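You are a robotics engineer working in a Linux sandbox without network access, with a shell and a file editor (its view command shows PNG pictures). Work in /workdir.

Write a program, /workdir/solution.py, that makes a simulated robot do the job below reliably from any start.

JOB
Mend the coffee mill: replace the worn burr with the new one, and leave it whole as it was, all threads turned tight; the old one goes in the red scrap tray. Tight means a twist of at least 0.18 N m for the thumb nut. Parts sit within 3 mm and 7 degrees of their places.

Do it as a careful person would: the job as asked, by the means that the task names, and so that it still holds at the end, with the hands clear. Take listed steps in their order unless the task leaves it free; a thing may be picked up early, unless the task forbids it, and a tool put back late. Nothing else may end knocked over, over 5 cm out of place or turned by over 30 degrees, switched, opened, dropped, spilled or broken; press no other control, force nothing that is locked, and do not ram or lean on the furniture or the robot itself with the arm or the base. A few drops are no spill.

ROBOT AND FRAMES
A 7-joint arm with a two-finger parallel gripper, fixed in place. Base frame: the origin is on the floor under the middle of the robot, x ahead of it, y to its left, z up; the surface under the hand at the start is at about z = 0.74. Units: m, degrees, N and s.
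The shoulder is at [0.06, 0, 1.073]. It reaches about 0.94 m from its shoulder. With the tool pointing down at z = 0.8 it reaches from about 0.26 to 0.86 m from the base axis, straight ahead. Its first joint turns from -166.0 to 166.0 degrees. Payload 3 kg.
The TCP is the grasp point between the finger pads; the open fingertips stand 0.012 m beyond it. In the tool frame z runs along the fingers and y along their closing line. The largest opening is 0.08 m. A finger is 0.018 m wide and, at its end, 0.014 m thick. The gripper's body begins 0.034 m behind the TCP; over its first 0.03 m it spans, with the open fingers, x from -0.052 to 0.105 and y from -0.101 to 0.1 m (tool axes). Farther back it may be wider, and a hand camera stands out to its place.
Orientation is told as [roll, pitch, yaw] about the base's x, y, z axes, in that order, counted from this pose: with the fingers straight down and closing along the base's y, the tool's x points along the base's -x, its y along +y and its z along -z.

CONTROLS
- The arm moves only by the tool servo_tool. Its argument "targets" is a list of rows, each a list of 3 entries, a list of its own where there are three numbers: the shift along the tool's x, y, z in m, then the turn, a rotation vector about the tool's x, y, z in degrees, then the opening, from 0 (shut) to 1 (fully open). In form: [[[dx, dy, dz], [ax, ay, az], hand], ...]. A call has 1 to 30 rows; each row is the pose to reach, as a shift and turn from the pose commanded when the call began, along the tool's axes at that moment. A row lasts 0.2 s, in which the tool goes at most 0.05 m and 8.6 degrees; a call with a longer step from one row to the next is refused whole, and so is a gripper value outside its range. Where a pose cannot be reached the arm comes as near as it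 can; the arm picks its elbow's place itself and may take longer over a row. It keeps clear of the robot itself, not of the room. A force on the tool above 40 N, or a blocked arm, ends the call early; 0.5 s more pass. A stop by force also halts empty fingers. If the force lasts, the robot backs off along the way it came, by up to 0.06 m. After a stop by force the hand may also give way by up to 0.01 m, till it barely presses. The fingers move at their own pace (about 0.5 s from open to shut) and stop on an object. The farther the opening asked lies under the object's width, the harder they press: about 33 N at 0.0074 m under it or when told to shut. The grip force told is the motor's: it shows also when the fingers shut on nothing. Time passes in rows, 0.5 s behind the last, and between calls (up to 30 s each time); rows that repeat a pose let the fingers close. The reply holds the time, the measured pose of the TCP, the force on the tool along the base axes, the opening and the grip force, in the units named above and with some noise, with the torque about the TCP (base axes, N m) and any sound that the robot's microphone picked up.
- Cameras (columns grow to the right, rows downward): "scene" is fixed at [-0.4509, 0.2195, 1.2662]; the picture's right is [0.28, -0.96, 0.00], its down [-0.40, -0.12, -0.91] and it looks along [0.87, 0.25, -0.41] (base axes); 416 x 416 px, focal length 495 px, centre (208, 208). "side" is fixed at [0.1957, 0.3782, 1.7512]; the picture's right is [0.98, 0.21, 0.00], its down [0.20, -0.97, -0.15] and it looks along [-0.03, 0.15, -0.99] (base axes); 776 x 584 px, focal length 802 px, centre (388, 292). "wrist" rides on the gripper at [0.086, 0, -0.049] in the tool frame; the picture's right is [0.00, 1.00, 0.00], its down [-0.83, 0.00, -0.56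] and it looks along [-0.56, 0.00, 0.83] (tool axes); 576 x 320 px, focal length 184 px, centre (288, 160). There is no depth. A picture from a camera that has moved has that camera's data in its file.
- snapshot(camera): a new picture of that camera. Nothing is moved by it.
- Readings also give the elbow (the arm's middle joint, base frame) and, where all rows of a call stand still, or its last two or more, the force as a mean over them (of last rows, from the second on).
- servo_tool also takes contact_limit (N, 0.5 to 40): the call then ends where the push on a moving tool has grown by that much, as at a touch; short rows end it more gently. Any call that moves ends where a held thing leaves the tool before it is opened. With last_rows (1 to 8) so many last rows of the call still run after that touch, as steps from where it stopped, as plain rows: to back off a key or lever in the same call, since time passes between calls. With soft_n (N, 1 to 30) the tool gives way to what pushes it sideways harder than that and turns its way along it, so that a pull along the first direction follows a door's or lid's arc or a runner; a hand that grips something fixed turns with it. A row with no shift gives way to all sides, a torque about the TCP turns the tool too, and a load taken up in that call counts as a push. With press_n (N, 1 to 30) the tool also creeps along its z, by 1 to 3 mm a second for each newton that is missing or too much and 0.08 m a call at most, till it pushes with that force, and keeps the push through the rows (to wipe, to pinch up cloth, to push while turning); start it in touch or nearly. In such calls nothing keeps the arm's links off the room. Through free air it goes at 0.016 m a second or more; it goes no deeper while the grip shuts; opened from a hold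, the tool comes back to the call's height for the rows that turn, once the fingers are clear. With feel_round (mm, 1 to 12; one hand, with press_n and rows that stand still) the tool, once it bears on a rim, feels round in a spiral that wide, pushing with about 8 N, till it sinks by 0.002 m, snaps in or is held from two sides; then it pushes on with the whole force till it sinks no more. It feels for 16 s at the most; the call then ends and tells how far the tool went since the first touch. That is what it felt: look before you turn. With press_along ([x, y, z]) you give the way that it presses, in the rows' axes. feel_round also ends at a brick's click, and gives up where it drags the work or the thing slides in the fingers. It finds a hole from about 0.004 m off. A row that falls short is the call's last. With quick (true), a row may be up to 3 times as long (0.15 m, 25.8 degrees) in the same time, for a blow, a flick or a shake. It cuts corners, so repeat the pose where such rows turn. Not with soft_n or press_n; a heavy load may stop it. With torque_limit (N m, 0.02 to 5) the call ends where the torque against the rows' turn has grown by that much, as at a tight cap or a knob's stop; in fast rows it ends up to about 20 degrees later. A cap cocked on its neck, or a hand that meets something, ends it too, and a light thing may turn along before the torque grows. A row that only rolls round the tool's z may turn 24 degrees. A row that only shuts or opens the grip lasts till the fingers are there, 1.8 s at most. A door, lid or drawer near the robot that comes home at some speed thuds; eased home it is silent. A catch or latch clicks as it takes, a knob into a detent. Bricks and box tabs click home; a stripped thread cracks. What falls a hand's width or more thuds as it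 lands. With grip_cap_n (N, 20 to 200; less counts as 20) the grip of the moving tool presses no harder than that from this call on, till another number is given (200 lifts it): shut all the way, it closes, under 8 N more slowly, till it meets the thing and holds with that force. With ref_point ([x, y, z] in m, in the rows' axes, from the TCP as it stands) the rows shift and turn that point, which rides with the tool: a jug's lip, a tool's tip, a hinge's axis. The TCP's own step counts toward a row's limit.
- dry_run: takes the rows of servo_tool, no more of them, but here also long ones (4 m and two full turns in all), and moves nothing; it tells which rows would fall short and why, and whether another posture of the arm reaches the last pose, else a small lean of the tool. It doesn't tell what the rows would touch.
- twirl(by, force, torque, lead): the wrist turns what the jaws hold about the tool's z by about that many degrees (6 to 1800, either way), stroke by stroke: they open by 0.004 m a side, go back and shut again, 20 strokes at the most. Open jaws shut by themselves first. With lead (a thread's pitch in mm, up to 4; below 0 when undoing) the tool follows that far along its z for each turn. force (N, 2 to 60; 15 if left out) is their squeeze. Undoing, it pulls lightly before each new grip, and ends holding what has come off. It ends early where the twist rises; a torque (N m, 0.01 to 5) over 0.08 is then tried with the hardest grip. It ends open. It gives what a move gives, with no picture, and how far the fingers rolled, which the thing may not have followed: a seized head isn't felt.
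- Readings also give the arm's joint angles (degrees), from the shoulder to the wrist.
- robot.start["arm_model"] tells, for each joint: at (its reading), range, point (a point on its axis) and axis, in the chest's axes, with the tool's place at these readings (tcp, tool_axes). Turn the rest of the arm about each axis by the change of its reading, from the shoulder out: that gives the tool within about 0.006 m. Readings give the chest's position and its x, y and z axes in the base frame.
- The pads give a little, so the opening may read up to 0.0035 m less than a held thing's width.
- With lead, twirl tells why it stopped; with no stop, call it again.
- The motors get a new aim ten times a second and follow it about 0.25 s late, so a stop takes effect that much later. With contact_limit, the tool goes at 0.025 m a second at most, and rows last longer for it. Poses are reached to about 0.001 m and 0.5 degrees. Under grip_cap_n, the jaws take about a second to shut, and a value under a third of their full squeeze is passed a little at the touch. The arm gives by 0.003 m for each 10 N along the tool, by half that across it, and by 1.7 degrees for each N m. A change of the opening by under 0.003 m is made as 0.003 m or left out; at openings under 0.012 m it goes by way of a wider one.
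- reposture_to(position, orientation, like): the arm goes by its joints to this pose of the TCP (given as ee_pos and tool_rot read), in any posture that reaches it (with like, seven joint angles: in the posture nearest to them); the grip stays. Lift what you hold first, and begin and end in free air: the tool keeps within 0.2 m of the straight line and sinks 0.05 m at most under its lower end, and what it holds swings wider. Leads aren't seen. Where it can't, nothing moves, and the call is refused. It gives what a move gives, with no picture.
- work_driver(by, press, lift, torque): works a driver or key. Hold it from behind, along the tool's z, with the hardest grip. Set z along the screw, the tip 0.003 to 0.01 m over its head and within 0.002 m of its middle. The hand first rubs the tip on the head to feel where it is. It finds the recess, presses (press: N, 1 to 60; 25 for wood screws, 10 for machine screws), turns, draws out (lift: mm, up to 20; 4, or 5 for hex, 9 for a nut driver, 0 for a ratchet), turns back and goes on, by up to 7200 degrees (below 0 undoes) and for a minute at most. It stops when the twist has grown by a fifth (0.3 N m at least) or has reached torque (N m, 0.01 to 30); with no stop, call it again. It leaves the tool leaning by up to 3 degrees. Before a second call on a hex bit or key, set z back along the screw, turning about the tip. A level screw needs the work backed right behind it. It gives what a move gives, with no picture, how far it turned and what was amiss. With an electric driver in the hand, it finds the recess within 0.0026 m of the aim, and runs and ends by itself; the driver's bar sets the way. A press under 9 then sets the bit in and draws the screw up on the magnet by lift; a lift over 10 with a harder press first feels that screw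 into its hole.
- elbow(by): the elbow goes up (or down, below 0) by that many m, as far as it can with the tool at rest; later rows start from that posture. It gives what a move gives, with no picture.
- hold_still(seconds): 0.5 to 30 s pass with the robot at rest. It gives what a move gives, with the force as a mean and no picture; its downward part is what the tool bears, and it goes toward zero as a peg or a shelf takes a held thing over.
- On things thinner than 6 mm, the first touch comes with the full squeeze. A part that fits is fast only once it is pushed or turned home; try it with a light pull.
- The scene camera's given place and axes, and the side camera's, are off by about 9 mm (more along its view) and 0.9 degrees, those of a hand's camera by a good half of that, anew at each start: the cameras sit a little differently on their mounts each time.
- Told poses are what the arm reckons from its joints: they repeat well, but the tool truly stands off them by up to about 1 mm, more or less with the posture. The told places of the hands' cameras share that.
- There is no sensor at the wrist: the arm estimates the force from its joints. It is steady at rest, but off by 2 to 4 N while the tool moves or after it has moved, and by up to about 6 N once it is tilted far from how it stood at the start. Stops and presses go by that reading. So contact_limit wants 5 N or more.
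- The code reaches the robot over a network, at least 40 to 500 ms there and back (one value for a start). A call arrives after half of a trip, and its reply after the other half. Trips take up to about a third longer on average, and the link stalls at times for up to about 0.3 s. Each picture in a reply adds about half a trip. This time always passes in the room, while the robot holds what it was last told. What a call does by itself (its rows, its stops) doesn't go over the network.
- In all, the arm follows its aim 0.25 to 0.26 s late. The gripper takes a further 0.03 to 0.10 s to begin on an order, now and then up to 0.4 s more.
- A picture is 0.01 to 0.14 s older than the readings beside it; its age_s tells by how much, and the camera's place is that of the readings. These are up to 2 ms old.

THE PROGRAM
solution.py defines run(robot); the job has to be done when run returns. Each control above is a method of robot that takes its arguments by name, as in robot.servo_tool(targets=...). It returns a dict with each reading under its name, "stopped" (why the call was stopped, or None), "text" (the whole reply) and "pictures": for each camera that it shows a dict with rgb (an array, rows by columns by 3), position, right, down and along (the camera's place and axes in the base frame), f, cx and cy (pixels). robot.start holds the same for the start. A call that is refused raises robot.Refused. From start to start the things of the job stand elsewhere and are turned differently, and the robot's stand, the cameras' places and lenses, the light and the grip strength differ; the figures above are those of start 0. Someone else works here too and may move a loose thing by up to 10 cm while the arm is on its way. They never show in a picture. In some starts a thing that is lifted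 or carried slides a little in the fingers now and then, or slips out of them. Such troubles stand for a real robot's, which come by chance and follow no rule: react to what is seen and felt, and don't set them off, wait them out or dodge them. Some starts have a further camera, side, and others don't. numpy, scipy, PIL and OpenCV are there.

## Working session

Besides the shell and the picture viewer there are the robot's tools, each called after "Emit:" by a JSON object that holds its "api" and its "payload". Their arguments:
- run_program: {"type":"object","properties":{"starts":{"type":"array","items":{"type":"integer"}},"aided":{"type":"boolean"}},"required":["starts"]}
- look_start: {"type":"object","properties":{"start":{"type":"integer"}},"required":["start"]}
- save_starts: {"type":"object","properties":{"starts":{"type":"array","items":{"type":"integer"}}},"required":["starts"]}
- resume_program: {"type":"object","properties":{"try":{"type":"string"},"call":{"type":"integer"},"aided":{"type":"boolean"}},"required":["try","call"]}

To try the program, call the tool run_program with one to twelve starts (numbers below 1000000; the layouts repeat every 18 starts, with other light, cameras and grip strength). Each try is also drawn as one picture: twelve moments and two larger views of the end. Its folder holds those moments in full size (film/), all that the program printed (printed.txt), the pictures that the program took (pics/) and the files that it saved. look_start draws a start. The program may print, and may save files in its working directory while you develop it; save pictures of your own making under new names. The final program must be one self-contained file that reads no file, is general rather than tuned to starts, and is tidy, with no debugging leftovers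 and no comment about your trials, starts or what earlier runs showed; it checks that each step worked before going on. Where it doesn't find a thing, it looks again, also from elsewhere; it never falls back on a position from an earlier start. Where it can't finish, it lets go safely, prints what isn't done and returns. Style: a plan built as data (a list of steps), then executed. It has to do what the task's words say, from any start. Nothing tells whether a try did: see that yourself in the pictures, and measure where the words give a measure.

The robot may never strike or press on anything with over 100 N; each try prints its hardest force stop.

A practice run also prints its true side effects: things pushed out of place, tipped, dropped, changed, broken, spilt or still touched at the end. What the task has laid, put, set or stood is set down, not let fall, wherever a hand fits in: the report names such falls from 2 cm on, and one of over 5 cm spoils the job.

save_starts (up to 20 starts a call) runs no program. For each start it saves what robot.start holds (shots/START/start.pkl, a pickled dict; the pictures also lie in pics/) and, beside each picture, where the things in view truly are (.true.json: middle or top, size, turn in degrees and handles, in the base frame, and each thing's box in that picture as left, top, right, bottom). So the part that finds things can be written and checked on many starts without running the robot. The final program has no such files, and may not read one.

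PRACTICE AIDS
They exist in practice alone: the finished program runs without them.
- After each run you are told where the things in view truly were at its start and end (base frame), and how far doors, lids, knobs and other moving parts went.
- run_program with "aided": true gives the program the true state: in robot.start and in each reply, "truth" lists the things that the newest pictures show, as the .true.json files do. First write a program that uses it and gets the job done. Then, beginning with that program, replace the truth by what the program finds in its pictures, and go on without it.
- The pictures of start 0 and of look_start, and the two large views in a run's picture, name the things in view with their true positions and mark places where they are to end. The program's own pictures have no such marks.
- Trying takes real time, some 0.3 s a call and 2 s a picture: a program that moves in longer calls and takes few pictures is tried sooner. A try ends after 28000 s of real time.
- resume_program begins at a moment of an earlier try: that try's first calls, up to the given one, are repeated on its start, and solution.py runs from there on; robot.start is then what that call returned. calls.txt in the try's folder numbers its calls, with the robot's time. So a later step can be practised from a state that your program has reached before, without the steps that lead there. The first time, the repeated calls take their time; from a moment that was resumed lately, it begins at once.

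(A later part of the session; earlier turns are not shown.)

```bash
cd /workdir; cat src/g_job.py
```

```text
# ----------------------------------------------------------------------------- the job

PLAY = 0.022            # how much wider than a part the fingers open
STROKE = 200            # roll of the wrist in one stroke on the nut
TIGHT = 0.18            # N m on the nut
RIDE = 0.001            # how far the pads are lifted in all as they ride over two ribs of its knurl
OVERSHOOT = 0.006       # how far under its goal a load is aimed, to be sure that it touches
TIPPING = 110           # the tilt up to which a part comes to lie on its side rather than on its head
LEANS = np.arange(-27, 64, 3)


def tipping_cost(tilt):
    """Grows with the chance that a part let go at this tilt falls back onto its head."""
    return np.clip(0.02 * (tilt + 2 - TIPPING), 0, 0.3)


def standing_grasps(part):
    """(Tool pose, cost) options for a part that stands upright at the origin."""
    options = []
    for turn, lean in grid(range(0, 360, 15), (0, -10, 10, -20, 20, -28, 28)):
        off_line = abs(np.sin(np.radians(turn))) * bool(part.symmetry)
        if off_line < 0.6:
            tool = tool_pose(UP * (part.grip + 0.00012 * abs(lean)), turn, lean)
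            options.append((tool, 0.0006 * abs(lean) + 0.03 * off_line))
    return options


def grasp_turns(axis):
    """Turns of the tool whose closing line runs about square to an axis; a roll serves where none is level."""
    for yaw, lean in grid(bearing(axis) + np.arange(0, 360, 15), LEANS):
        turn = tool_pose((0, 0, 0), yaw, lean)
        _, y, z = axis @ turn[:3, :3]
        roll = 0 if abs(y) < 0.3 else (np.degrees(np.arctan2(-y, z)) + 90) % 180 - 90
        if abs(roll) < 42:
            yield turn @ pose(turn=(roll, 0, 0)), 0.0001 * abs(lean) + 0.001 * abs(roll)


def righting_grasps(part, frame):
    """Options for a part that lies anyhow; the nearer to upright the hand can then set it down, the cheaper."""
    axis, options = frame[:3, 2], []
    shifts = grid((-0.009, -0.006, -0.003, 0, 0.003, 0.006, 0.009), [0], (-0.009, -0.006, -0.003, 0))
    for turn, cost in grasp_turns(axis):
        x, askew, z = axis @ turn[:3, :3]
        tilt_left = np.abs(wrap(np.degrees(np.arctan2(-x, -z)) + LEANS[LEANS < 50])).min()
        cost += 0.002 * tilt_left + tipping_cost(tilt_left) + 0.06 * abs(askew)
        for rank, line in enumerate(part.centre_lines(frame)):
            tool = pose(line.mean(0)) @ turn
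            across, _, along = np.abs(apply(inverse(tool), line) - shifts[:, None]).T
            for shift, between_pads in zip(shifts, np.sum((across < 0.009) & (along < FINGERTIP), 0)):
                if between_pads >= 6:
                    options.append((tool @ pose(shift), cost + 0.003 * max(0, 10 - between_pads)
                                    + 0.3 * np.linalg.norm(shift) + 0.02 * rank))
    return options


def squaring_grasps(part, frame):
    """Options from all sides for a part that lies level; the pads then turn it square or end on to them."""
    middle, axis, options = apply(frame, UP * part.length / 2), frame[:3, 2], []
    for turn, lean, roll in grid(range(0, 360, 15), LEANS[::3], (-8, 0, 8)) if abs(axis[2]) < 0.3 else ():
        tool = tool_pose(middle, bearing(axis) + turn, lean) @ pose(turn=(roll, 0, 0))
        cost = 0.0002 * abs(lean) + 0.002 * (abs(roll) + abs((turn + 45) % 90 - 45))
        for shift, lift in grid((-0.007, 0, 0.007), (0, 0.004, 0.008)):
            options.append((raised(tool @ pose((shift, 0, 0)), lift), cost + 2 * (abs(shift) + lift)))
    return options


def squared(part, hold, width):
    """A part's pose in the tool's frame once the pads have shut on it, down to this width."""
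    if abs(width - part.length) < abs(width - part.width):
        middle, axis = apply(hold, UP * part.length / 2), hold[:3, 2] * (0, 1, 0)
    else:
        middle, axis = min((line.mean(0) for line in part.centre_lines(hold)), key=np.linalg.norm), hold[:3, 2] * (1, 0, 1)
    turn = np.degrees(np.cross(hold[:3, 2], axis)) / max(np.linalg.norm(axis), 0.1)
    return pose(middle * (1, 0, 1), turn) @ pose(-middle) @ hold


class Job:
    """The steps of the plan.  Each may be begun again after a part has slipped."""

    def __init__(self, robot):
        self.arm = Arm(robot)
        self.bench = Bench(self.arm)
        self.sight = Sight(robot, self.bench)
        self.places = self.bench.places
        self.tried = []         # the awkward holds attempted so far

    def survey(self):
        self.sight.survey()

    # Taking

    def serving_grasps(self, part):
        """Those standing grasps with which the hand can also put the part on, turned as it has to be."""
        bench, options = self.bench, standing_grasps(part)
        if not part.symmetry:
            return options
        return [(tool, cost + there.cost) for tool, cost in options
                if (there := bench.choose([(bench.seats[part] @ tool, 0)], part.width + PLAY))]

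    def plan_grasp(self, part):
        """A stance at a part, the opening for it, and whether that hold also serves to put the part on."""
        bench, frame = self.bench, self.places[part]
        options = [(frame @ tool, cost) for tool, cost in self.serving_grasps(part)] if tilt_of(frame) < 1 else []
        if stance := bench.choose(options, part.width + PLAY):
            return stance, part.width + PLAY, True
        others, shut = bench.cloud(without=part), finger_boxes(part.width + 0.002)
        others = np.vstack([others[np.linalg.norm(others - frame[:3, 3], axis=1) < 0.13], -UP])
        for grasps, span in ((righting_grasps, part.width), (squaring_grasps, max(part.width, part.length))):
            options = [(tool, cost + 0.05 * sum(np.abs(tool - before).max() < 0.35 and apart(tool, before) < 0.015
                                                for before in self.tried))
                       for tool, cost in grasps(part, frame) if clearance(tool, shut, others) > 0]
            for opening in (span + PLAY, span + 0.4 * PLAY):
                if stance := bench.choose(options, opening):
                    self.tried.append(stance.tool)
                    return stance, opening, False
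        raise Failed(f"the hand cannot get at the {part.name}")

    def reach_for(self, part, stance, just_found):
        """Brings the open fingers round a part; False if it turns out not to be where it was."""
        arm, before = self.arm, self.places[part]
        self.bench.go(backed(stance.tool, HOVER), stance.swing)
        if self.bench.on_spindle(part):
            if self.sight.see_on_spindle(part) is None:
                self.bench.lose(part)
        elif tilt_of(before) < 1:
            if not self.sight.spot(part, [self.sight.look()], before[:3, 3], 0.12) and not just_found:
                self.bench.lose(part)
        if part not in self.places:
            return False
        now = self.places[part]
        change = now @ inverse(before) if part.symmetry else pose((now - before)[:3, 3])
        if apart(now, before) > 0.008 or abs(turn_of(change)[2]) > 10:
            return False
        grasp = change @ stance.tool
        arm.line(backed(grasp, HOVER - 0.015))
        if not arm.line(grasp, step=0.005, contact_limit=7) and arm.tool[2, 3] > grasp[2, 3] + 0.002:
            arm.line(backed(grasp, HOVER))
            self.bench.lose(part)
            return False
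        return True

    def grip(self, *widths, force=200):
        """Shuts the fingers; False if they read none of these widths."""
        self.arm.set_fingers(0, grip_cap_n=force)
        return any(abs(self.arm.width - width) < 0.003 for width in widths)

    def take_up(self, part):
        """Notes the gripped part as the load, and lifts it clear; False if it sticks."""
        arm, bench = self.arm, self.bench
        clear = bench.height + SPINDLE_TOP + 0.025 - self.places[part][2, 3] if bench.on_spindle(part) else 0.04
        hold = squared(part, inverse(arm.tool) @ self.places.pop(part), arm.width)
        bench.load, bench.hold, arm.holding = part, hold, True
        if not arm.line(raised(arm.aim, clear), step=0.008, contact_limit=20):
            self.give_up(part)
        return bench.load is part

    def pick_up(self, part, just_found):
        """Makes one attempt at a part; an awkward hold only serves to stand it on the bare table."""
        stance, opening, serves = self.plan_grasp(part)
        self.arm.set_fingers(opening)
        if not self.reach_for(part, stance, just_found):
            return
        if not self.grip(part.width, part.width if serves else part.length):
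            self.let_go(opening)
            self.bench.lose(part)
        elif part is NUT and self.sight.finds_nut_reversed():
            self.let_go(opening)
        elif self.take_up(part) and not serves:
            self.set_down(part, partial(self.regrasp_cost, self.serving_grasps(part)))

    def take(self, part):
        """Gets a part into the hand the right way up."""
        for _ in range(10):
            if self.bench.load is part:
                return
            if lost := part not in self.places:
                self.sight.hunt(part)
            if part is NUT and self.bench.on_spindle(part):
                self.unscrew()
            else:
                self.pick_up(part, just_found=lost)
        raise Failed(f"the {part.name} could not be taken")

    # Laying down

    def let_go(self, opening):
        self.arm.set_fingers(opening)
        self.bench.load = None
        self.arm.line(backed(self.arm.aim, HOVER))

    def leave(self, part, place):
        self.places[part] = place
        self.let_go(self.arm.width + PLAY)

    def give_up(self, part):
        """Takes the open hand away from a part that will have to be looked for again."""
        self.bench.lose(part)
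        self.let_go(max(self.arm.width, part.width) + PLAY)

    def carry(self, goals, above, sequel=None):
        """Brings the load over the best of some (pose, cost) goals, and gives that goal."""
        part, hold, tool = self.bench.load, self.bench.hold, inverse(self.bench.hold)
        stance = self.bench.choose([(goal @ tool, cost) for goal, cost in goals], self.arm.width + PLAY, sequel)
        if not stance:
            raise Failed(f"the hand has no room to put the {part.name} down")
        self.bench.go(raised(stance.tool, above), stance.swing)
        return stance.tool @ hold

    def lower(self, goal, above):
        """Lines the load up over a goal and lowers it till it touches; tells how far short it stays."""
        self.arm.line(raised(goal, above) @ inverse(self.bench.hold), step=0.01)
        self.arm.line(raised(goal, -OVERSHOOT) @ inverse(self.bench.hold), step=0.003, contact_limit=6)
        return self.shortfall(goal)

    def shortfall(self, goal):
        return (self.arm.tool @ self.bench.hold)[2, 3] - goal[2, 3]

    def rests(self, part):
        """(Pose, cost) of the ways in which the hand can leave its load on a level top: standing, or else lying.

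        A part that would only tip back onto its head is turned farther, and let go just above the top.
        """
        bench = self.bench
        leaned = [(0, np.eye(4))] + [(lean, part.resting(tool_pose((0, 0, 0), 0, lean) @ bench.hold)) for lean in LEANS]
        for gap in (0, 0.004, 0.008, 0.012):
            rests = [(raised(rest, gap and gap + OVERSHOOT), tilt_of(rest), lean) for lean, rest in leaned if np.isfinite(
                bench.hand_cost(raised(rest, bench.height + gap) @ inverse(bench.hold), self.arm.width, -UP[None]))]
            if any(tilt < TIPPING for _, tilt, _ in rests):
                break
        standing = [(rest, 0.002 * tilt + 0.03 * (tilt > 1)) for rest, tilt, _ in rests if tilt < part.steady]
        lying = [(rest, 1 + 0.001 * abs(tilt - 85) + 0.0002 * abs(lean) + tipping_cost(tilt))
                 for rest, tilt, lean in rests if tilt >= part.steady]
        return sorted(standing, key=cost_of)[:16:2] + sorted(lying, key=cost_of)[:12:3]

    def regrasp_cost(self, serving, tool):
        """How hard the next grasp will be where this pose of the tool leaves the load."""
        bench, part, goal = self.bench, self.bench.load, tool @ self.bench.hold
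        if tilt_of(goal) < part.steady:
            standing = upright((*goal[:2, 3], bench.height), bearing(goal[:3, 0]))
            tools = [standing @ grasp for grasp, _ in sorted(serving, key=cost_of)[:24:3]]
        else:
            waist = (*part.centre_lines(goal)[0].mean(0)[:2], bench.height + 0.02)
            ways = ((180, -21), (0, 42)) if tilt_of(goal) < TIPPING else grid(range(0, 360, 60), [-24])
            tools = [tool_pose(waist, bearing(goal[:3, 2]) + turn, lean) for turn, lean in ways]
        stance = bench.choose([(tool, 0) for tool in tools], part.width + PLAY)
        return stance.cost if stance else 0.2

    def parking_goals(self, part):
        """(Pose, cost) goals on bare table, well away from its edges and from the other things."""
        bench, goals = self.bench, []
        spots, room = bench.bare[bench.room > 0.03], bench.room[bench.room > 0.03]
        gap = np.min([np.linalg.norm((spots - frame[:3, 3])[:, :2], axis=1) for frame in self.places.values()], 0)
        from_mill = np.linalg.norm(spots - self.places[MILL][:3, 3], axis=1)
        costs = (0.3 * np.maximum(0, 0.08 - room) + 0.2 * np.maximum(0, 0.12 - gap)
                 + 0.1 * np.abs(from_mill - 0.18) + 0.4 * np.maximum(0, 0.18 - bench.leeway(spots)))
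        costs[gap < 0.05] = np.inf
        cloud, spare = bench.cloud(), KDTree(spots)
        rests = [(rest, cost, apply(rest, part.shape.cloud)) for rest, cost in self.rests(part)]
        for _ in range(48):
            best = costs.argmin()
            near = np.vstack([cloud[np.linalg.norm(cloud - spots[best], axis=1) < 0.13], -UP])
            for yaw in range(0, 360, 15):
                turned = upright(spots[best], yaw)
                for rest, cost, points in rests:
                    if (spare.query(apply(turned, apply(rest, part.patch.mean(0)) * (1, 1, 0)))[0] < 0.004
                            and clearance(turned, [(points.min(0), points.max(0))], near) > 0.025):
                        goals.append((turned @ rest, costs[best] + cost))
            costs[np.linalg.norm(spots - spots[best], axis=1) < 0.03] = np.inf
        return goals

    def set_down(self, part, sequel=None):
        """Sets the load down on a bare spot of the table, standing if the hand can do that."""
        bench = self.bench
        for _ in range(4):
            goal = self.carry(self.parking_goals(part), 0.04, sequel)
            self.sight.see_hold()
            if self.lower(goal, 0.012) < 0.008:
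                self.leave(part, goal)
                if tilt_of(goal) > 1:
                    bench.lose(part)
                    self.sight.examine(part, goal[:3, 3], 0.025)
                return
            bench.room = np.where(np.linalg.norm(bench.bare - goal[:3, 3], axis=1) < 0.06, 0, bench.room)
            self.arm.line(raised(self.arm.aim, HOVER))
        raise Failed(f"there is no bare spot for the {part.name}")

    def park(self, part):
        self.take(part)
        self.set_down(part)

    def scrap(self, part):
        """Stands a part in the tray."""
        for _ in range(5):
            self.take(part)
            tray = self.places[TRAY]
            goal = self.carry([(tray @ upright((x, y, TRAY_FLOOR), yaw), 0.15 * np.hypot(x, 2 * y))
                               for x, y, yaw in grid((-0.022, 0, 0.022), (-0.01, 0, 0.01), range(0, 360, 15))], 0.05)
            if not self.sight.spot(TRAY, [self.sight.see_hold()], tray[:3, 3], 0.12):
                self.sight.hunt(TRAY)
            elif apart(self.places[TRAY], tray) < 0.015:
                if self.lower(goal, 0.03) < 0.012:
                    self.leave(part, goal)
                    return
                self.arm.line(raised(self.arm.aim, HOVER))
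        raise Failed(f"the {part.name} could not be stood in the tray")

    def put_on(self, part):
        """Slides a part onto the spindle: down to its seat or, for the nut, to the start of the thread."""
        arm, seat = self.arm, self.bench.seats[part]
        rest = raised(seat, THREAD_LENGTH if part is NUT else 0)
        tip = self.bench.height + SPINDLE_TOP - rest[2, 3]
        for radius in (0.004, 0.006, 0.008, 0.008, 0.008):
            self.take(part)
            goal = self.carry([(rest @ upright((0, 0, 0), yaw), 0) for yaw in range(0, 360, part.symmetry or 15)],
                              tip + 0.025)
            self.sight.see_hold()
            if self.lower(goal, tip + 0.008) > 0.0005:
                arm.feel_down(radius)
            if self.shortfall(goal) > min(tip / 2, 0.01):
                arm.line(raised(arm.aim, tip + 0.025 - self.shortfall(goal)), step=0.008)
                self.set_down(part)
                continue
            self.leave(part, goal)
            if self.sits(part, rest):
                return
        raise Failed(f"the {part.name} does not go onto the spindle")

    def sits(self, part, place):
        """Sees whether a part is on the spindle at the height and turn of this place."""
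        if self.sight.see_on_spindle(part) is None:
            self.bench.lose(part)
            return False
        miss = inverse(place) @ self.places[part]
        return miss[2, 3] < 0.004 and (not part.symmetry or abs(turn_of(miss)[2]) < 3.5)

    # The thread

    def find_on_spindle(self, part):
        """Looks again, from elsewhere, for a part that has to be on the spindle."""
        self.sight.hunt(part)
        if not self.bench.on_spindle(part):
            raise Failed(f"the {part.name} has left the spindle")

    def start_stroke(self, sense):
        """Brings the open fingers round the nut, wound up for a stroke; tells how high the nut stands."""
        arm, seat, middle = self.arm, self.bench.seats[NUT], self.arm.kinematics.roll_middle
        yaw = bearing(seat[:3, 3] - arm.kinematics.shoulder) - middle - sense * STROKE / 2
        start = at_height(tool_pose(seat[:3, 3], yaw), self.places[NUT][2, 3] + NUT.grip)
        arm.set_fingers(NUT.width + 0.015)
        if np.linalg.norm((arm.aim - start)[:3, 3]) < 0.005:
            arm.roll(arm.joints[6] - middle - sense * STROKE / 2)
        else:
            self.bench.go(raised(start, 0.04))
        arm.line(start, step=0.01)
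        if self.sight.see_on_spindle(NUT) is None:
            self.find_on_spindle(NUT)
            self.bench.go(raised(start, 0.04))
        if abs(self.places[NUT][2, 3] + NUT.grip - arm.aim[2, 3]) > 0.001:
            arm.line(at_height(start, self.places[NUT][2, 3] + NUT.grip), step=0.01)
        return self.places[NUT][2, 3] - seat[2, 3]

    def turn_nut(self, angle):
        rise = THREAD_PITCH * angle / 360
        self.arm.roll(angle, rise)
        self.places[NUT] = raised(self.places[NUT], rise)

    def unscrew(self):
        """Turns the nut till a light pull finds it free."""
        for _ in range(22):
            rise = self.start_stroke(1)
            if not self.grip(NUT.width):
                continue
            self.turn_nut(STROKE)
            if rise > THREAD_LENGTH - 0.001:
                gripped = self.arm.aim
                if self.arm.line(raised(gripped, 0.005), step=0.002, contact_limit=6):
                    self.places[NUT] = raised(self.places[NUT], 0.005)
                    self.take_up(NUT)
                    return
                self.arm.line(gripped)
        raise Failed("the thumb nut does not come off")

    def run_down(self):
        """Spins the nut with a light grip, which slips at its seat, till two strokes hardly sink it."""
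        rises = [np.inf, np.inf]
        for _ in range(22):
            rise = self.start_stroke(-1)
            if rises[-2] - 0.6 * THREAD_PITCH < rise < 0.003:
                return
            if self.grip(NUT.width, force=20):
                self.turn_nut(-STROKE)
                rises.append(rise)
        raise Failed("the thumb nut does not go down its thread")

    def tighten(self):
        """Turns the nut with the hardest grip till the pads ride over its knurl, which takes well over TIGHT."""
        arm = self.arm
        for _ in range(8):
            self.start_stroke(-1)
            widths, twists = [], []
            for _ in range(STROKE // 5 if self.grip(NUT.width) else 0):
                self.turn_nut(-5)
                widths.append(arm.width)
                twists.append(arm.twist)
                lifts = np.diff(widths)
                if lifts[lifts > 0.00015].sum() > RIDE and np.ptp(twists) > TIGHT:
                    self.let_go(NUT.width + PLAY)
                    return
        raise Failed("the thumb nut does not get tight")

    # The end

    def check_mill(self):
        self.sight.look_from(self.places[MILL][:3, 3], 0.22, 0)
        for part in (NUT, CRANK):
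            if self.sight.see_on_spindle(part) is None:
                self.find_on_spindle(part)
        if abs(turn_of(inverse(self.bench.seats[CRANK]) @ self.places[CRANK])[2]) > 7:
            raise Failed("the crank does not point the way it did")

    def check_scrap(self, part):
        """Sees that the part is still in the tray, and puts it back if it is not."""
        sight, tray = self.sight, self.places[TRAY][:3, 3]
        view = sight.look_from(tray, 0.2, 0)
        if not sight.spot(TRAY, [view], tray, 0.12):
            sight.hunt(TRAY)
        if not sight.spot(part, [view], self.places[TRAY][:3, 3], 0.06):
            sight.hunt(part)
        if not self.bench.in_tray(apply(self.places[part], part.patch)).all():
            self.scrap(part)

    def withdraw(self):
        """Sets down whatever is held, and takes the open hand up and clear."""
        arm, part = self.arm, self.bench.load
        if part:
            try:
                self.set_down(part)
            except Failed:
                arm.line(at_height(arm.aim, self.bench.height), step=0.01, contact_limit=6)
        arm.set_fingers(max(arm.width, NUT.width) + PLAY / 2)
        arm.line(at_height(arm.aim, max(arm.aim[2, 3], self.bench.height + 0.3)))


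PLAN = [
    ("look over the mill and its table", Job.survey),
    ("unscrew the thumb nut", Job.take, NUT),
    ("lay the thumb nut aside", Job.park, NUT),
    ("lay the crank aside", Job.park, CRANK),
    ("stand the worn burr in the scrap tray", Job.scrap, WORN_BURR),
    ("put the new burr on", Job.put_on, NEW_BURR),
    ("put the crank on", Job.put_on, CRANK),
    ("put the thumb nut on", Job.put_on, NUT),
    ("run the thumb nut down", Job.run_down),
    ("tighten the thumb nut", Job.tighten),
    ("check the mill", Job.check_mill),
    ("check the scrap tray", Job.check_scrap, WORN_BURR),
]


def perform(job, action, arguments):
    """Does one step, and begins it again whenever the held part slips out."""
    for _ in range(6):
        try:
            return action(job, *arguments)
        except Slipped:
            print(f"The {job.bench.load.name} slipped out of the fingers.")
            job.give_up(job.bench.load)
    raise Failed("the part keeps slipping out")


def run(robot):
    job = Job(robot)
    for index, (_, action, *arguments) in enumerate(PLAN):
        try:
            perform(job, action, arguments)
        except (Failed, robot.Refused) as trouble:
            print(f"Stopped, as {trouble}. Not done: {'; '.join(step[0] for step in PLAN[index:])}.")
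            break
    else:
        print("The mill has its new burr, and the worn one is in the scrap tray.")
    try:
        perform(job, Job.withdraw, ())
    except (Failed, robot.Refused) as trouble:
        print(f"The hand is not clear, as {trouble}.")
```

```bash
cd /workdir; cat src/e_bench.py src/f_sight.py; awk 'length>120 {print FILENAME": "FNR": "length}' src/*.py
```

```text
# ------------------------------------------------------------------------------ moving

HOVER = 0.06
OVERHANG = 0.27         # the height up to which things may stand over a place
SAG = 0.005             # how far a load may hang lower than it was last seen
SWINGS = (0, -30, 30, -60, 60)
HAND_CORNERS = np.vstack([box_corners(*box) for box in HAND_BOXES])
cost_of = itemgetter(1)


@dataclass
class Stance:
    tool: np.ndarray
    swing: float
    cost: float


class Bench:
    """The things on the table as last seen, and the ways of the arm among them."""

    def __init__(self, arm):
        self.arm, self.kinematics = arm, arm.kinematics
        self.height = 0.74
        self.places = {}                  # each thing's pose
        self.lost = {}                    # for things without a known pose, the point where they last were
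        self.seats = {}                   # each part's pose in the whole mill
        self.bare = self.room = None      # spots of bare table, and the free radius round each
        self.load = self.hold = None      # the part in the hand, and its pose in the tool's frame

    def lose(self, thing):
        """Notes that a thing is no longer where it was."""
        if thing is self.load:
            self.lost[thing], self.load = self.arm.tool[:3, 3], None
        elif thing in self.places:
            self.lost[thing] = self.places.pop(thing)[:3, 3]

    def on_spindle(self, part):
        return part in self.places and apart(self.places[part], self.seats[part]) < 0.004

    def in_tray(self, points):
        if TRAY not in self.places:
            return np.zeros(len(points), bool)
        walls = TRAY.shape.solids[0]
        return box_distance(apply(inverse(self.places[TRAY]), points)[:, :2], walls.low[:2], walls.high[:2]) < 0

    def floor(self, centre, radius, step):
        """Spots on the table or in the tray round a centre."""
        spots = disc(np.r_[centre[:2], self.height], radius, step)
        return spots + np.outer(self.in_tray(spots), UP * TRAY_FLOOR)

    def leeway(self, spots):
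        """How far each spot lies from the table's edge and from the end of the arm's reach."""
        edges = ConvexHull(self.bare[:, :2]).equations
        reach = np.linalg.norm((spots - self.kinematics.shoulder)[:, :2], axis=1)
        return np.minimum(-(spots[:, :2] @ edges[:, :2].T + edges[:, 2]).max(1), 0.88 - reach)

    def cloud(self, without=None):
        return np.asfortranarray(np.vstack([apply(frame, thing.shape.cloud) for thing, frame in self.places.items()
                                            if thing is not without] + [-UP]))

    def can_rest(self, part, frame):
        """Whether a lost part at this pose would touch something and sink into nothing."""
        if any(twin.shape is part.shape and apart(frame, place) < 0.01 for twin, place in self.places.items()):
            return False
        points = apply(frame, part.shape.cloud)
        sunk = max(part.shape.depths(frame, self.cloud()).max(), MILL.shape.depths(self.places[MILL], points).max(),
                   self.height - points[:, 2].min())
        return -0.006 < sunk < 0.004

    def screens(self, without=None):
        """All that may hide something from the camera, as (shape, pose) pairs."""
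        places = {**self.places, **({self.load: self.arm.tool @ self.hold} if self.load else {})}
        return [(thing.shape, frame) for thing, frame in places.items() if thing is not without]

    def way_down(self, tool):
        """Poses of the tool from this one up to where nothing stands over it."""
        return [backed(tool, by) for by in np.arange(0, max(self.height + OVERHANG - tool[2, 3], 2 * HOVER) + HOVER / 2, HOVER)]

    def hand_cost(self, tool, opening, cloud):
        """What the hand lacks of ample room at this pose and on its way down to it."""
        fingers, tips = finger_boxes(opening), np.inf
        body = apply(tool, HAND_CORNERS)[:, 2].min() - self.height
        if body < 0.002 or (tool[2, :3] * fingers[:2]).min(1).sum(1).min() + tool[2, 3] < self.height + 0.0007:
            return np.inf
        for stop in self.way_down(tool):
            if (body := min(body, clearance(stop, HAND_BOXES, cloud, 0.025))) < 0.002:
                return np.inf
        for by in (0, 0.02, 0.04):
            if (tips := min(tips, clearance(backed(tool, by), fingers, cloud, 0.008))) < 0.0007:
                return np.inf
        return 0.025 - body + 0.008 - tips

    def choose(self, options, opening, sequel=None):
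        """Of (tool pose, cost) options the one that best suits hand, arm and the cost of its sequel, or None."""
        cloud, best = self.cloud(), Stance(None, 0, np.inf)
        for tool, cost in sorted(options, key=cost_of):
            if cost >= best.cost:
                break
            if not self.kinematics.spans(tool):
                continue
            cost += self.hand_cost(tool, opening, cloud)
            if sequel and cost < best.cost:
                cost += sequel(tool)
            if cost >= best.cost:
                continue
            for swing, postures in zip(SWINGS, self.kinematics.postures(self.way_down(tool), SWINGS)):
                if cost + 1e-4 * abs(swing) >= best.cost or any(joints is None for joints in postures):
                    continue
                room = min(self.kinematics.link_clearance(joints, cloud) for joints in postures[::2])
                strain = max(0, abs(postures[0][6] - self.kinematics.roll_middle) - 100) + max(0, 55 - postures[0][3])
                total = cost + 1e-4 * (abs(swing) + strain) + max(0, 0.035 - room)
                if room > 0.005 and total < best.cost:
                    best = Stance(tool, swing, total)
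        return best if best.cost < np.inf else None

    def path_clearance(self, start, end):
        """The least room that arm, hand and load have between two postures, also if the robot steadies the tool's tilt."""
        cloud, boxes = self.cloud(), HAND_BOXES + finger_boxes(self.arm.width)
        if self.load:
            load = apply(self.hold, self.load.shape.cloud)
            boxes += ((load.min(0), load.max(0) + (0, 0, SAG)),)
        least, way = np.inf, np.linspace(start, end, int(np.abs(end - start).max() / 4) + 8)
        tools = self.kinematics.forward(way)
        for joints, tool, up in zip(way, tools, np.linspace(tools[0, 2, :3], tools[-1, 2, :3], len(way))):
            steadied = tool @ pose(turn=np.degrees(np.cross(up, tool[2, :3])) / np.linalg.norm(up))
            least = min(least, clearance(tool, boxes, cloud), clearance(steadied, boxes, cloud),
                        self.kinematics.link_clearance(joints, cloud), tool[2, 3] - self.height - 0.04)
        return least

    def go(self, target, swing=0.0):
        """Takes the tool to the target: up, across by the lowest way that is clear, and down."""
        arm, here, solve, seed = self.arm, self.arm.tool, self.kinematics.solve, self.kinematics.seed(target, swing)
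        final, = solve([target], [seed])
        if final is None:
            raise Failed("the arm does not reach there")
        if apart(here, target) < 0.015 and np.abs(final - arm.joints).max() < 15:
            arm.line(target)
            return
        most_room, way = 0.003, None
        lowest = (min if self.load else max)(here[2, 3], target[2, 3])
        for level in np.arange(lowest, self.height + 0.5, 0.015):
            stops = [at_height(end, max(end[2, 3], level)) for end in (here, target)] + [target]
            postures = solve(stops, [arm.joints, seed, seed])
            room = -np.inf if any(joints is None for joints in postures) else self.path_clearance(*postures[:2])
            if room > most_room:
                most_room, way = room, zip(stops, postures)
            if room > (0.012 if self.load else 0.018):
                break
        if not way:
            raise Failed("there is no clear way for the arm")
        for stop, joints in way:
            if np.abs(joints - arm.joints).max() > 1 and not arm.swing(stop, joints):
                raise Failed("the arm met something on its way")


# ----------------------------------------------------------------------------- finding

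SURE = 0.38     # likeness from which a thing counts as seen where it is expected


class Sight:
    """Finds things with the hand camera, and notes their places on the bench."""

    def __init__(self, robot, bench):
        self.robot, self.bench, self.arm, self.places = robot, bench, bench.arm, bench.places
        self.mount = np.eye(4)      # from the hand camera's told place to its true one

    def look(self):
        picture = self.robot.snapshot(camera="wrist")["pictures"]["wrist"]
        return View(picture, self.mount, self.arm.tool, self.arm.width)

    def look_from(self, spot, height, turn, back=0.0):
        """A view of the spot from about that height, with the hand turned from its middle and drawn back."""
        outward = bearing(spot - self.arm.kinematics.shoulder)
        yaw = outward - self.arm.kinematics.roll_middle + turn
        place = np.r_[spot[:2], self.bench.height + height] - back * heading(yaw)
        stance = self.bench.choose([(tool_pose(place + shift * heading(outward) + lift * UP, yaw), abs(shift) + lift)
                                    for shift, lift in 0.03 * grid(range(-12, 13), range(7))], self.arm.width)
        if not stance:
            raise Failed("the arm finds no place to look from")
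        self.bench.go(stance.tool, stance.swing)
        return self.look()

    def spot(self, thing, views, centre, radius):
        """Seeks a thing that stands on the table near a centre; notes its place if it is there."""
        centre = np.r_[centre[:2], self.bench.height]
        blur = {TRAY: 2, LEAFLET: 4, WHOLE_MILL: 1.5}.get(thing, 1)
        step = 1.6 * blur * min(view.pixel_size(centre) for view in views)
        spots = (self.bench.floor if isinstance(thing, Part) else disc)(centre, radius, step)
        found = resting_sightings(views, thing, spots, blur, self.bench.screens(thing))
        if thing in self.places:
            found = best_first((score + 0.08 * (apart(frame, self.places[thing]) < 0.006), frame) for score, frame in found)
        if not found or found[0][0] < SURE:
            return False
        self.places[thing] = found[0][1]
        return True

    def look_round(self, spot, height):
        """Views of a spot from up to three sides, as far as the arm gets there."""
        views = []
        for turn in sorted((-110, 0, 110), reverse=bool(self.arm.joints[6] < self.arm.kinematics.roll_middle)):
            with suppress(Failed):
                views.append(self.look_from(spot, height, turn))
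        return views

    def lying(self, part, views, centre, radius):
        """Sightings of a part that stands or lies on the table near a centre."""
        blur = 2 if part is CRANK else 1
        spots = self.bench.floor(centre, radius, 1.6 * blur * min(view.pixel_size(centre) for view in views))
        return best_first(sighting for tumble in (None, *part.tumbles)
                          for sighting in resting_sightings(views, part, spots, blur, self.bench.screens(), tumble))

    def examine(self, part, centre, radius):
        """Looks closely for a lost part that lies any way up; notes its place if it is there."""
        bench, screens = self.bench, self.bench.screens()
        views = self.look_round(centre, centre[2] - bench.height + 0.1)
        if len(views) < 2:
            return False
        level = self.lying(part, views, centre, radius + 0.03)
        found = best_first(level + spindle_sightings(views, part, bench.seats[part], screens))
        found = [(score, frame) for score, frame in found if bench.can_rest(part, frame)]
        if not found or found[0][0] < part.proof + 0.1:
            spots = ball(centre, radius, 0.003)
            spots = spots[(spots[:, 2] > bench.height + 0.005) & (MILL.shape.depths(self.places[MILL], spots) < -0.005)]
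            in_hopper = centre[2] > self.places[MILL][2, 3] + NEW_BURR.seat
            free = (free_crank_sightings(views, spots, screens) if part is CRANK else
                    free_sightings(views, by_outline(part) if in_hopper and part is NEW_BURR else part, spots, screens))
            if in_hopper and part is NUT:
                free += hopper_nut_sightings(views, self.places[MILL], screens)
            free += [sighting for _, frame in level[:2] for sighting in leaning_sightings(views, part, frame, screens)]
            found = best_first(found + [(score - 0.03, frame) for score, frame in free if bench.can_rest(part, frame)])
        if not found or found[0][0] < part.proof:
            return False
        frame = found[0][1]
        self.places[part] = upright(frame[:3, 3], bearing(frame[:3, 0])) if tilt_of(frame) < 8 else frame
        return True

    def scan(self, thing, spot):
        """Looks for a lost thing on the table round a spot; notes its place if it is there."""
        views = self.look_round(spot, 0.22)
        if not views or not isinstance(thing, Part):
            return bool(views) and self.spot(thing, views, spot, 0.2)
        examined = [-UP]
        level = [sighting for sighting in self.lying(thing, views, spot, 0.2) if self.bench.can_rest(thing, sighting[1])]
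        for score, frame in level[:4]:
            middle = thing.centre_lines(frame)[0].mean(0)
            if score > thing.proof - 0.1 and np.linalg.norm(np.array(examined) - middle, axis=1).min() > 0.02:
                examined.append(middle)
                if self.examine(thing, middle, 0.025):
                    return True
        return False

    def hunt(self, thing):
        """Looks for a thing where it last was, in the hopper, and from one place after another round the mill."""
        bench, mill = self.bench, self.places[MILL][:3, 3]
        bench.lose(thing)
        last = np.r_[bench.lost.get(thing, mill)[:2], bench.height]
        spots = [last]
        for distance, count in ((0.15, 5), (0.33, 9)):
            ring = mill + distance * heading(bearing(last - mill) + np.arange(1, count + 1) * 360 / count)
            spots += [spot for spot in ring if np.linalg.norm(bench.bare - spot, axis=1).min() < 0.08]
        looks = [partial(self.scan, thing, spot) for spot in spots]
        if isinstance(thing, Part):
            looks.insert(int(np.linalg.norm(last - mill) > 0.06), partial(self.examine, thing, mill + 0.11 * UP, 0.06))
        if not any(look() for look in looks):
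            raise Failed(f"the {thing.name} is nowhere to be seen")

    def see_hold(self):
        """Sees whether the held part has slid in the fingers; gives the view."""
        view, part, tool = self.look(), self.bench.load, self.arm.tool
        expected, model = tool @ self.bench.hold, by_outline(part)
        axes = tool @ pose(turn=(0, 30, 0))      # its z runs across the line of sight, where a slide shows
        slides = np.outer(np.arange(-0.012, 0.0121, 0.0007), axes[:3, 2])
        turns = [pose(turn=tool[:3, 1] * angle) @ pose(-tool[:3, 3]) @ expected for angle in range(-30, 31, 3)]
        frames = [fit([view], part.shape, frame, (0.0002, 0.0002, 0.002, 0.3, 4 if part is CRANK else 0.5, 0.3), axes)
                  for frame in [expected] + search([view], model, tool[:3, 3] + slides, turns, 1.5)]
        far = inverse(tool) @ frames[-1] @ inverse(self.bench.hold)
        handicaps = (0, 0.06, 0.15 + 0.006 * np.linalg.norm(turn_of(far)) + 10 * np.linalg.norm(far[:3, 3]))
        scores = [view.likeness(model, frame) - handicap for frame, handicap in zip([expected] + frames, handicaps)]
        self.bench.hold = inverse(tool) @ ([expected] + frames)[np.argmax(scores)]
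        return view

    def finds_nut_reversed(self):
        """Sees which way up the gripped nut is, as its collar shows only from close by; True if not as noted."""
        view, noted = self.look(), self.places[NUT]
        frames = noted, noted @ pose(UP * NUT.length, (180, 0, 0))
        as_noted, turned = (view.likeness(NUT, fit([view], NUT.shape, frame, [0.0015] * 3 + [3] * 3)) for frame in frames)
        if turned > as_noted + 0.05:
            self.places[NUT] = frames[1]
        return self.places[NUT] is not noted

    def see_on_spindle(self, part):
        """Sees how far above its seat a part stands on the spindle; None if it is not there."""
        seat = self.bench.seats[part]
        found = spindle_sightings([self.look()], part, seat, self.bench.screens(part))
        if not found or found[0][0] < (0.2 if part is NUT else SURE):
            return None
        frame = found[0][1]
        self.places[part] = upright((*seat[:2, 3], frame[2, 3]), bearing(frame[:3, 0]))
        return frame[2, 3] - seat[2, 3]

    def find_mill(self):
        """Finds the mill roughly, and gives the view from above that shows it."""
        reach = disc(np.r_[self.arm.kinematics.shoulder[:2], self.bench.height], 0.92, 0.006)
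        guesses = []
        for camera in ("side", "scene", "wrist"):
            if camera in self.robot.start["pictures"] and not any(score > 0.5 for score, _ in guesses):
                guesses += resting_sightings([View(self.robot.start["pictures"][camera])], WHOLE_MILL, reach, 2)
        spots = [frame[:3, 3] for _, frame in best_first(guesses)[:3]]
        for spot in spots + [0.6 * heading(angle) for angle in (0, 35, -35, 70, -70, 105, -105)]:
            for turn in (-45, 60):
                view = self.look_from(spot, 0.37, turn, back=0.06)
                if self.spot(WHOLE_MILL, [view], spot, 0.25):
                    return view
        raise Failed("the mill is nowhere to be seen")

    def feel_table_height(self, mill):
        """Touches the top of the nut with shut fingers."""
        self.arm.set_fingers(0)
        stack = NUT.seat + NUT.length + FINGERTIP
        above = pose(mill[:3, 3] + UP * (stack + 0.012)) @ pose(turn=turn_of(self.arm.aim))
        self.arm.line(above)
        if self.arm.line(raised(above, -0.03), step=0.002, contact_limit=6):
            raise Failed("the fingers did not meet the top of the mill")
        self.bench.height = self.arm.tool[2, 3] - stack - 0.0003
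        self.arm.line(above)

    def survey(self):
        """Measures the mill and the hand camera's place, then finds the other things and the bare table."""
        bench, views = self.bench, [self.find_mill()]
        mill = self.places[WHOLE_MILL]
        for height, turn in ((0.25, -120), (0.25, 0), (0.25, 120), (0.2, 90), (0.2, 0), (0.2, -90)):
            views.append(self.look_from(mill[:3, 3], height, turn))
        mill = calibrate(views[1:], mill)
        self.feel_table_height(mill)
        mill = calibrate(views[1:], at_height(mill, bench.height))
        if likeness(views[1:], WHOLE_MILL, mill) < 0.5:
            raise Failed("the mill does not look as it should")
        self.mount = inverse(views[-1].told) @ views[-1].frame
        views[0].frame = views[0].told @ self.mount
        del self.places[WHOLE_MILL]
        self.places[MILL] = mill
        seats = bench.seats = {part: raised(mill, part.seat) for part in (NUT, CRANK, WORN_BURR, NEW_BURR)}
        cranks = spindle_sightings(views[1:], CRANK, seats[CRANK], [(NUT.shape, seats[NUT])])
        if not cranks or cranks[0][0] < SURE:
            raise Failed("the crank is not to be seen on the mill")
        seats[CRANK] = upright(seats[CRANK][:3, 3], bearing(cranks[0][1][:3, 0]))
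        self.places.update({part: seats[part] for part in (NUT, CRANK, WORN_BURR)})
        bench.bare, bench.room = bare_table(views, mill[:3, 3], bench.screens())
        self.spot(LEAFLET, views[:4], mill[:3, 3], 0.45)
        for thing in (TRAY, NEW_BURR):
            if not self.spot(thing, views[:4], mill[:3, 3], 0.33):
                self.hunt(thing)
src/c_things.py: 71: 124
src/d_vision.py: 184: 125
src/d_vision.py: 273: 122
src/e_bench.py: 79: 128
src/e_bench.py: 119: 123
src/f_sight.py: 39: 124
src/f_sight.py: 91: 121
src/f_sight.py: 134: 122
src/g_job.py: 74: 123
src/g_job.py: 228: 122
```

```bash
cd /workdir/dev; cat t70.py | head -80; cat mk.sh; cat logs.py | head -30
```

```text
from t68 import *
def cached(run):
    fn=f'/tmp/prep_{run}.pkl'
    if not os.path.exists(fn):
        job=prepared(run); b=job.bench
        pickle.dump((load(run)[0][2],{t.name:f for t,f in job.places.items()},{t.name:f for t,f in b.seats.items()},b.bare,b.room),open(fn,'wb'))
    start,P,seats,bare,room=pickle.load(open(fn,'rb')); job=S.Job(Fake([('start',{},start)])); b=job.bench; b.bare,b.room=bare,room
    TH={t.name:t for t in (S.MILL,S.TRAY,S.LEAFLET,S.NUT,S.CRANK,S.NEW_BURR,S.WORN_BURR)}
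    job.places.update({TH[n]:f for n,f in P.items()}); b.seats={TH[n]:f for n,f in seats.items()}
    return job
def draw(job,marks=()):
    b=job.bench; mill=job.places[S.MILL]
    im=np.zeros((400,400,3),np.uint8); px=lambda p:(200+(np.asarray(p)[...,:2]-mill[:2,3])*(500,-500)).round().astype(int)
    for u,r in zip(px(b.bare),b.leeway(b.bare)): im[u[1]-1:u[1]+1,u[0]-1:u[0]+1]=int(60+np.clip(r,0,.18)*900)
    for th,f in job.places.items():
        for u in px(S.apply(f,th.shape.cloud)): cv2.circle(im,tuple(map(int,u)),0,{S.NUT:(255,255,0),S.CRANK:(0,200,0),S.TRAY:(255,0,0),S.NEW_BURR:(0,255,255)}.get(th,(0,0,255)),-1)
    cv2.line(im,(200,200),tuple(map(int,px((0.06,0)))),(255,0,255),1)
    for xy,c in marks: cv2.circle(im,tuple(map(int,px(xy))),3,c,-1)
    return im
if __name__=='__main__':
    if len(sys.argv)>1:
        for run in RUNS[int(sys.argv[1])::2]: cached(run)
    else: save([(run,draw(cached(run))) for run in RUNS],6,(266,266))
#!/bin/sh
cd /workdir; cat src/*.py dev/trace.py "$@" dev/rec.py > solution.py; python -c "import ast;ast.parse(open('solution.py').read())"
import pickle,glob,sys,numpy as np,cv2
sys.path.insert(0,'/workdir/dev'); sys.path.insert(0,'/workdir')
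from mont import grid as montage
def load(d): return pickle.load(open(f'/workdir/runs/{d}/log.pkl','rb'))
def snaps(log,cam='wrist'):
    """(picture, last reading, truth, stack, call number)"""
    out=[]; last=log[0][2]
    for i,(n,k,r) in enumerate(log):
        if 'ee_pos' in r: last=r
        if n=='snapshot' and cam in r.get('pictures',{}):
            out.append((r['pictures'][cam],last,{x['name']:x for x in r.get('truth',[])},k['stack'],i))
    return out
def save(ims,cols,size,name='z'):
    cv2.imwrite(f'/workdir/dev/{name}.png',montage(ims,cols,size)[:,:,::-1])
def build(*extra):
    import types
    src=''.join(open(f).read() for f in sorted(glob.glob('/workdir/src/*.py')))
    m=types.ModuleType('sol'); sys.modules['sol']=m; open('/tmp/sol.py','w').write(src); exec(compile(src,'/tmp/sol.py','exec'),m.__dict__); return m
S=build()
def tool_of(r):
    f=S.pose(r['ee_pos']); f[:3,:3]=S.Rotation.from_euler('xyz',r['tool_rot'],degrees=True).as_matrix(); return f@S.FINGERS_DOWN
def overlay(view,items,centre=None,half=60,k=5):
    im=(np.clip(view.rgb,0,1)*255).astype(np.uint8)
    if centre is None: u0=v0=0
    else:
        u0,v0=(view.project(np.array(centre))-half).round().astype(int)
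        im=cv2.getRectSubPix(im,(2*half+1,2*half+1),(float(u0+half),float(v0+half)))
    im=cv2.resize(im,None,fx=k,fy=k,interpolation=cv2.INTER_CUBIC)
    for shape,frame in items:
        p,t=view.outline(shape,frame)
```

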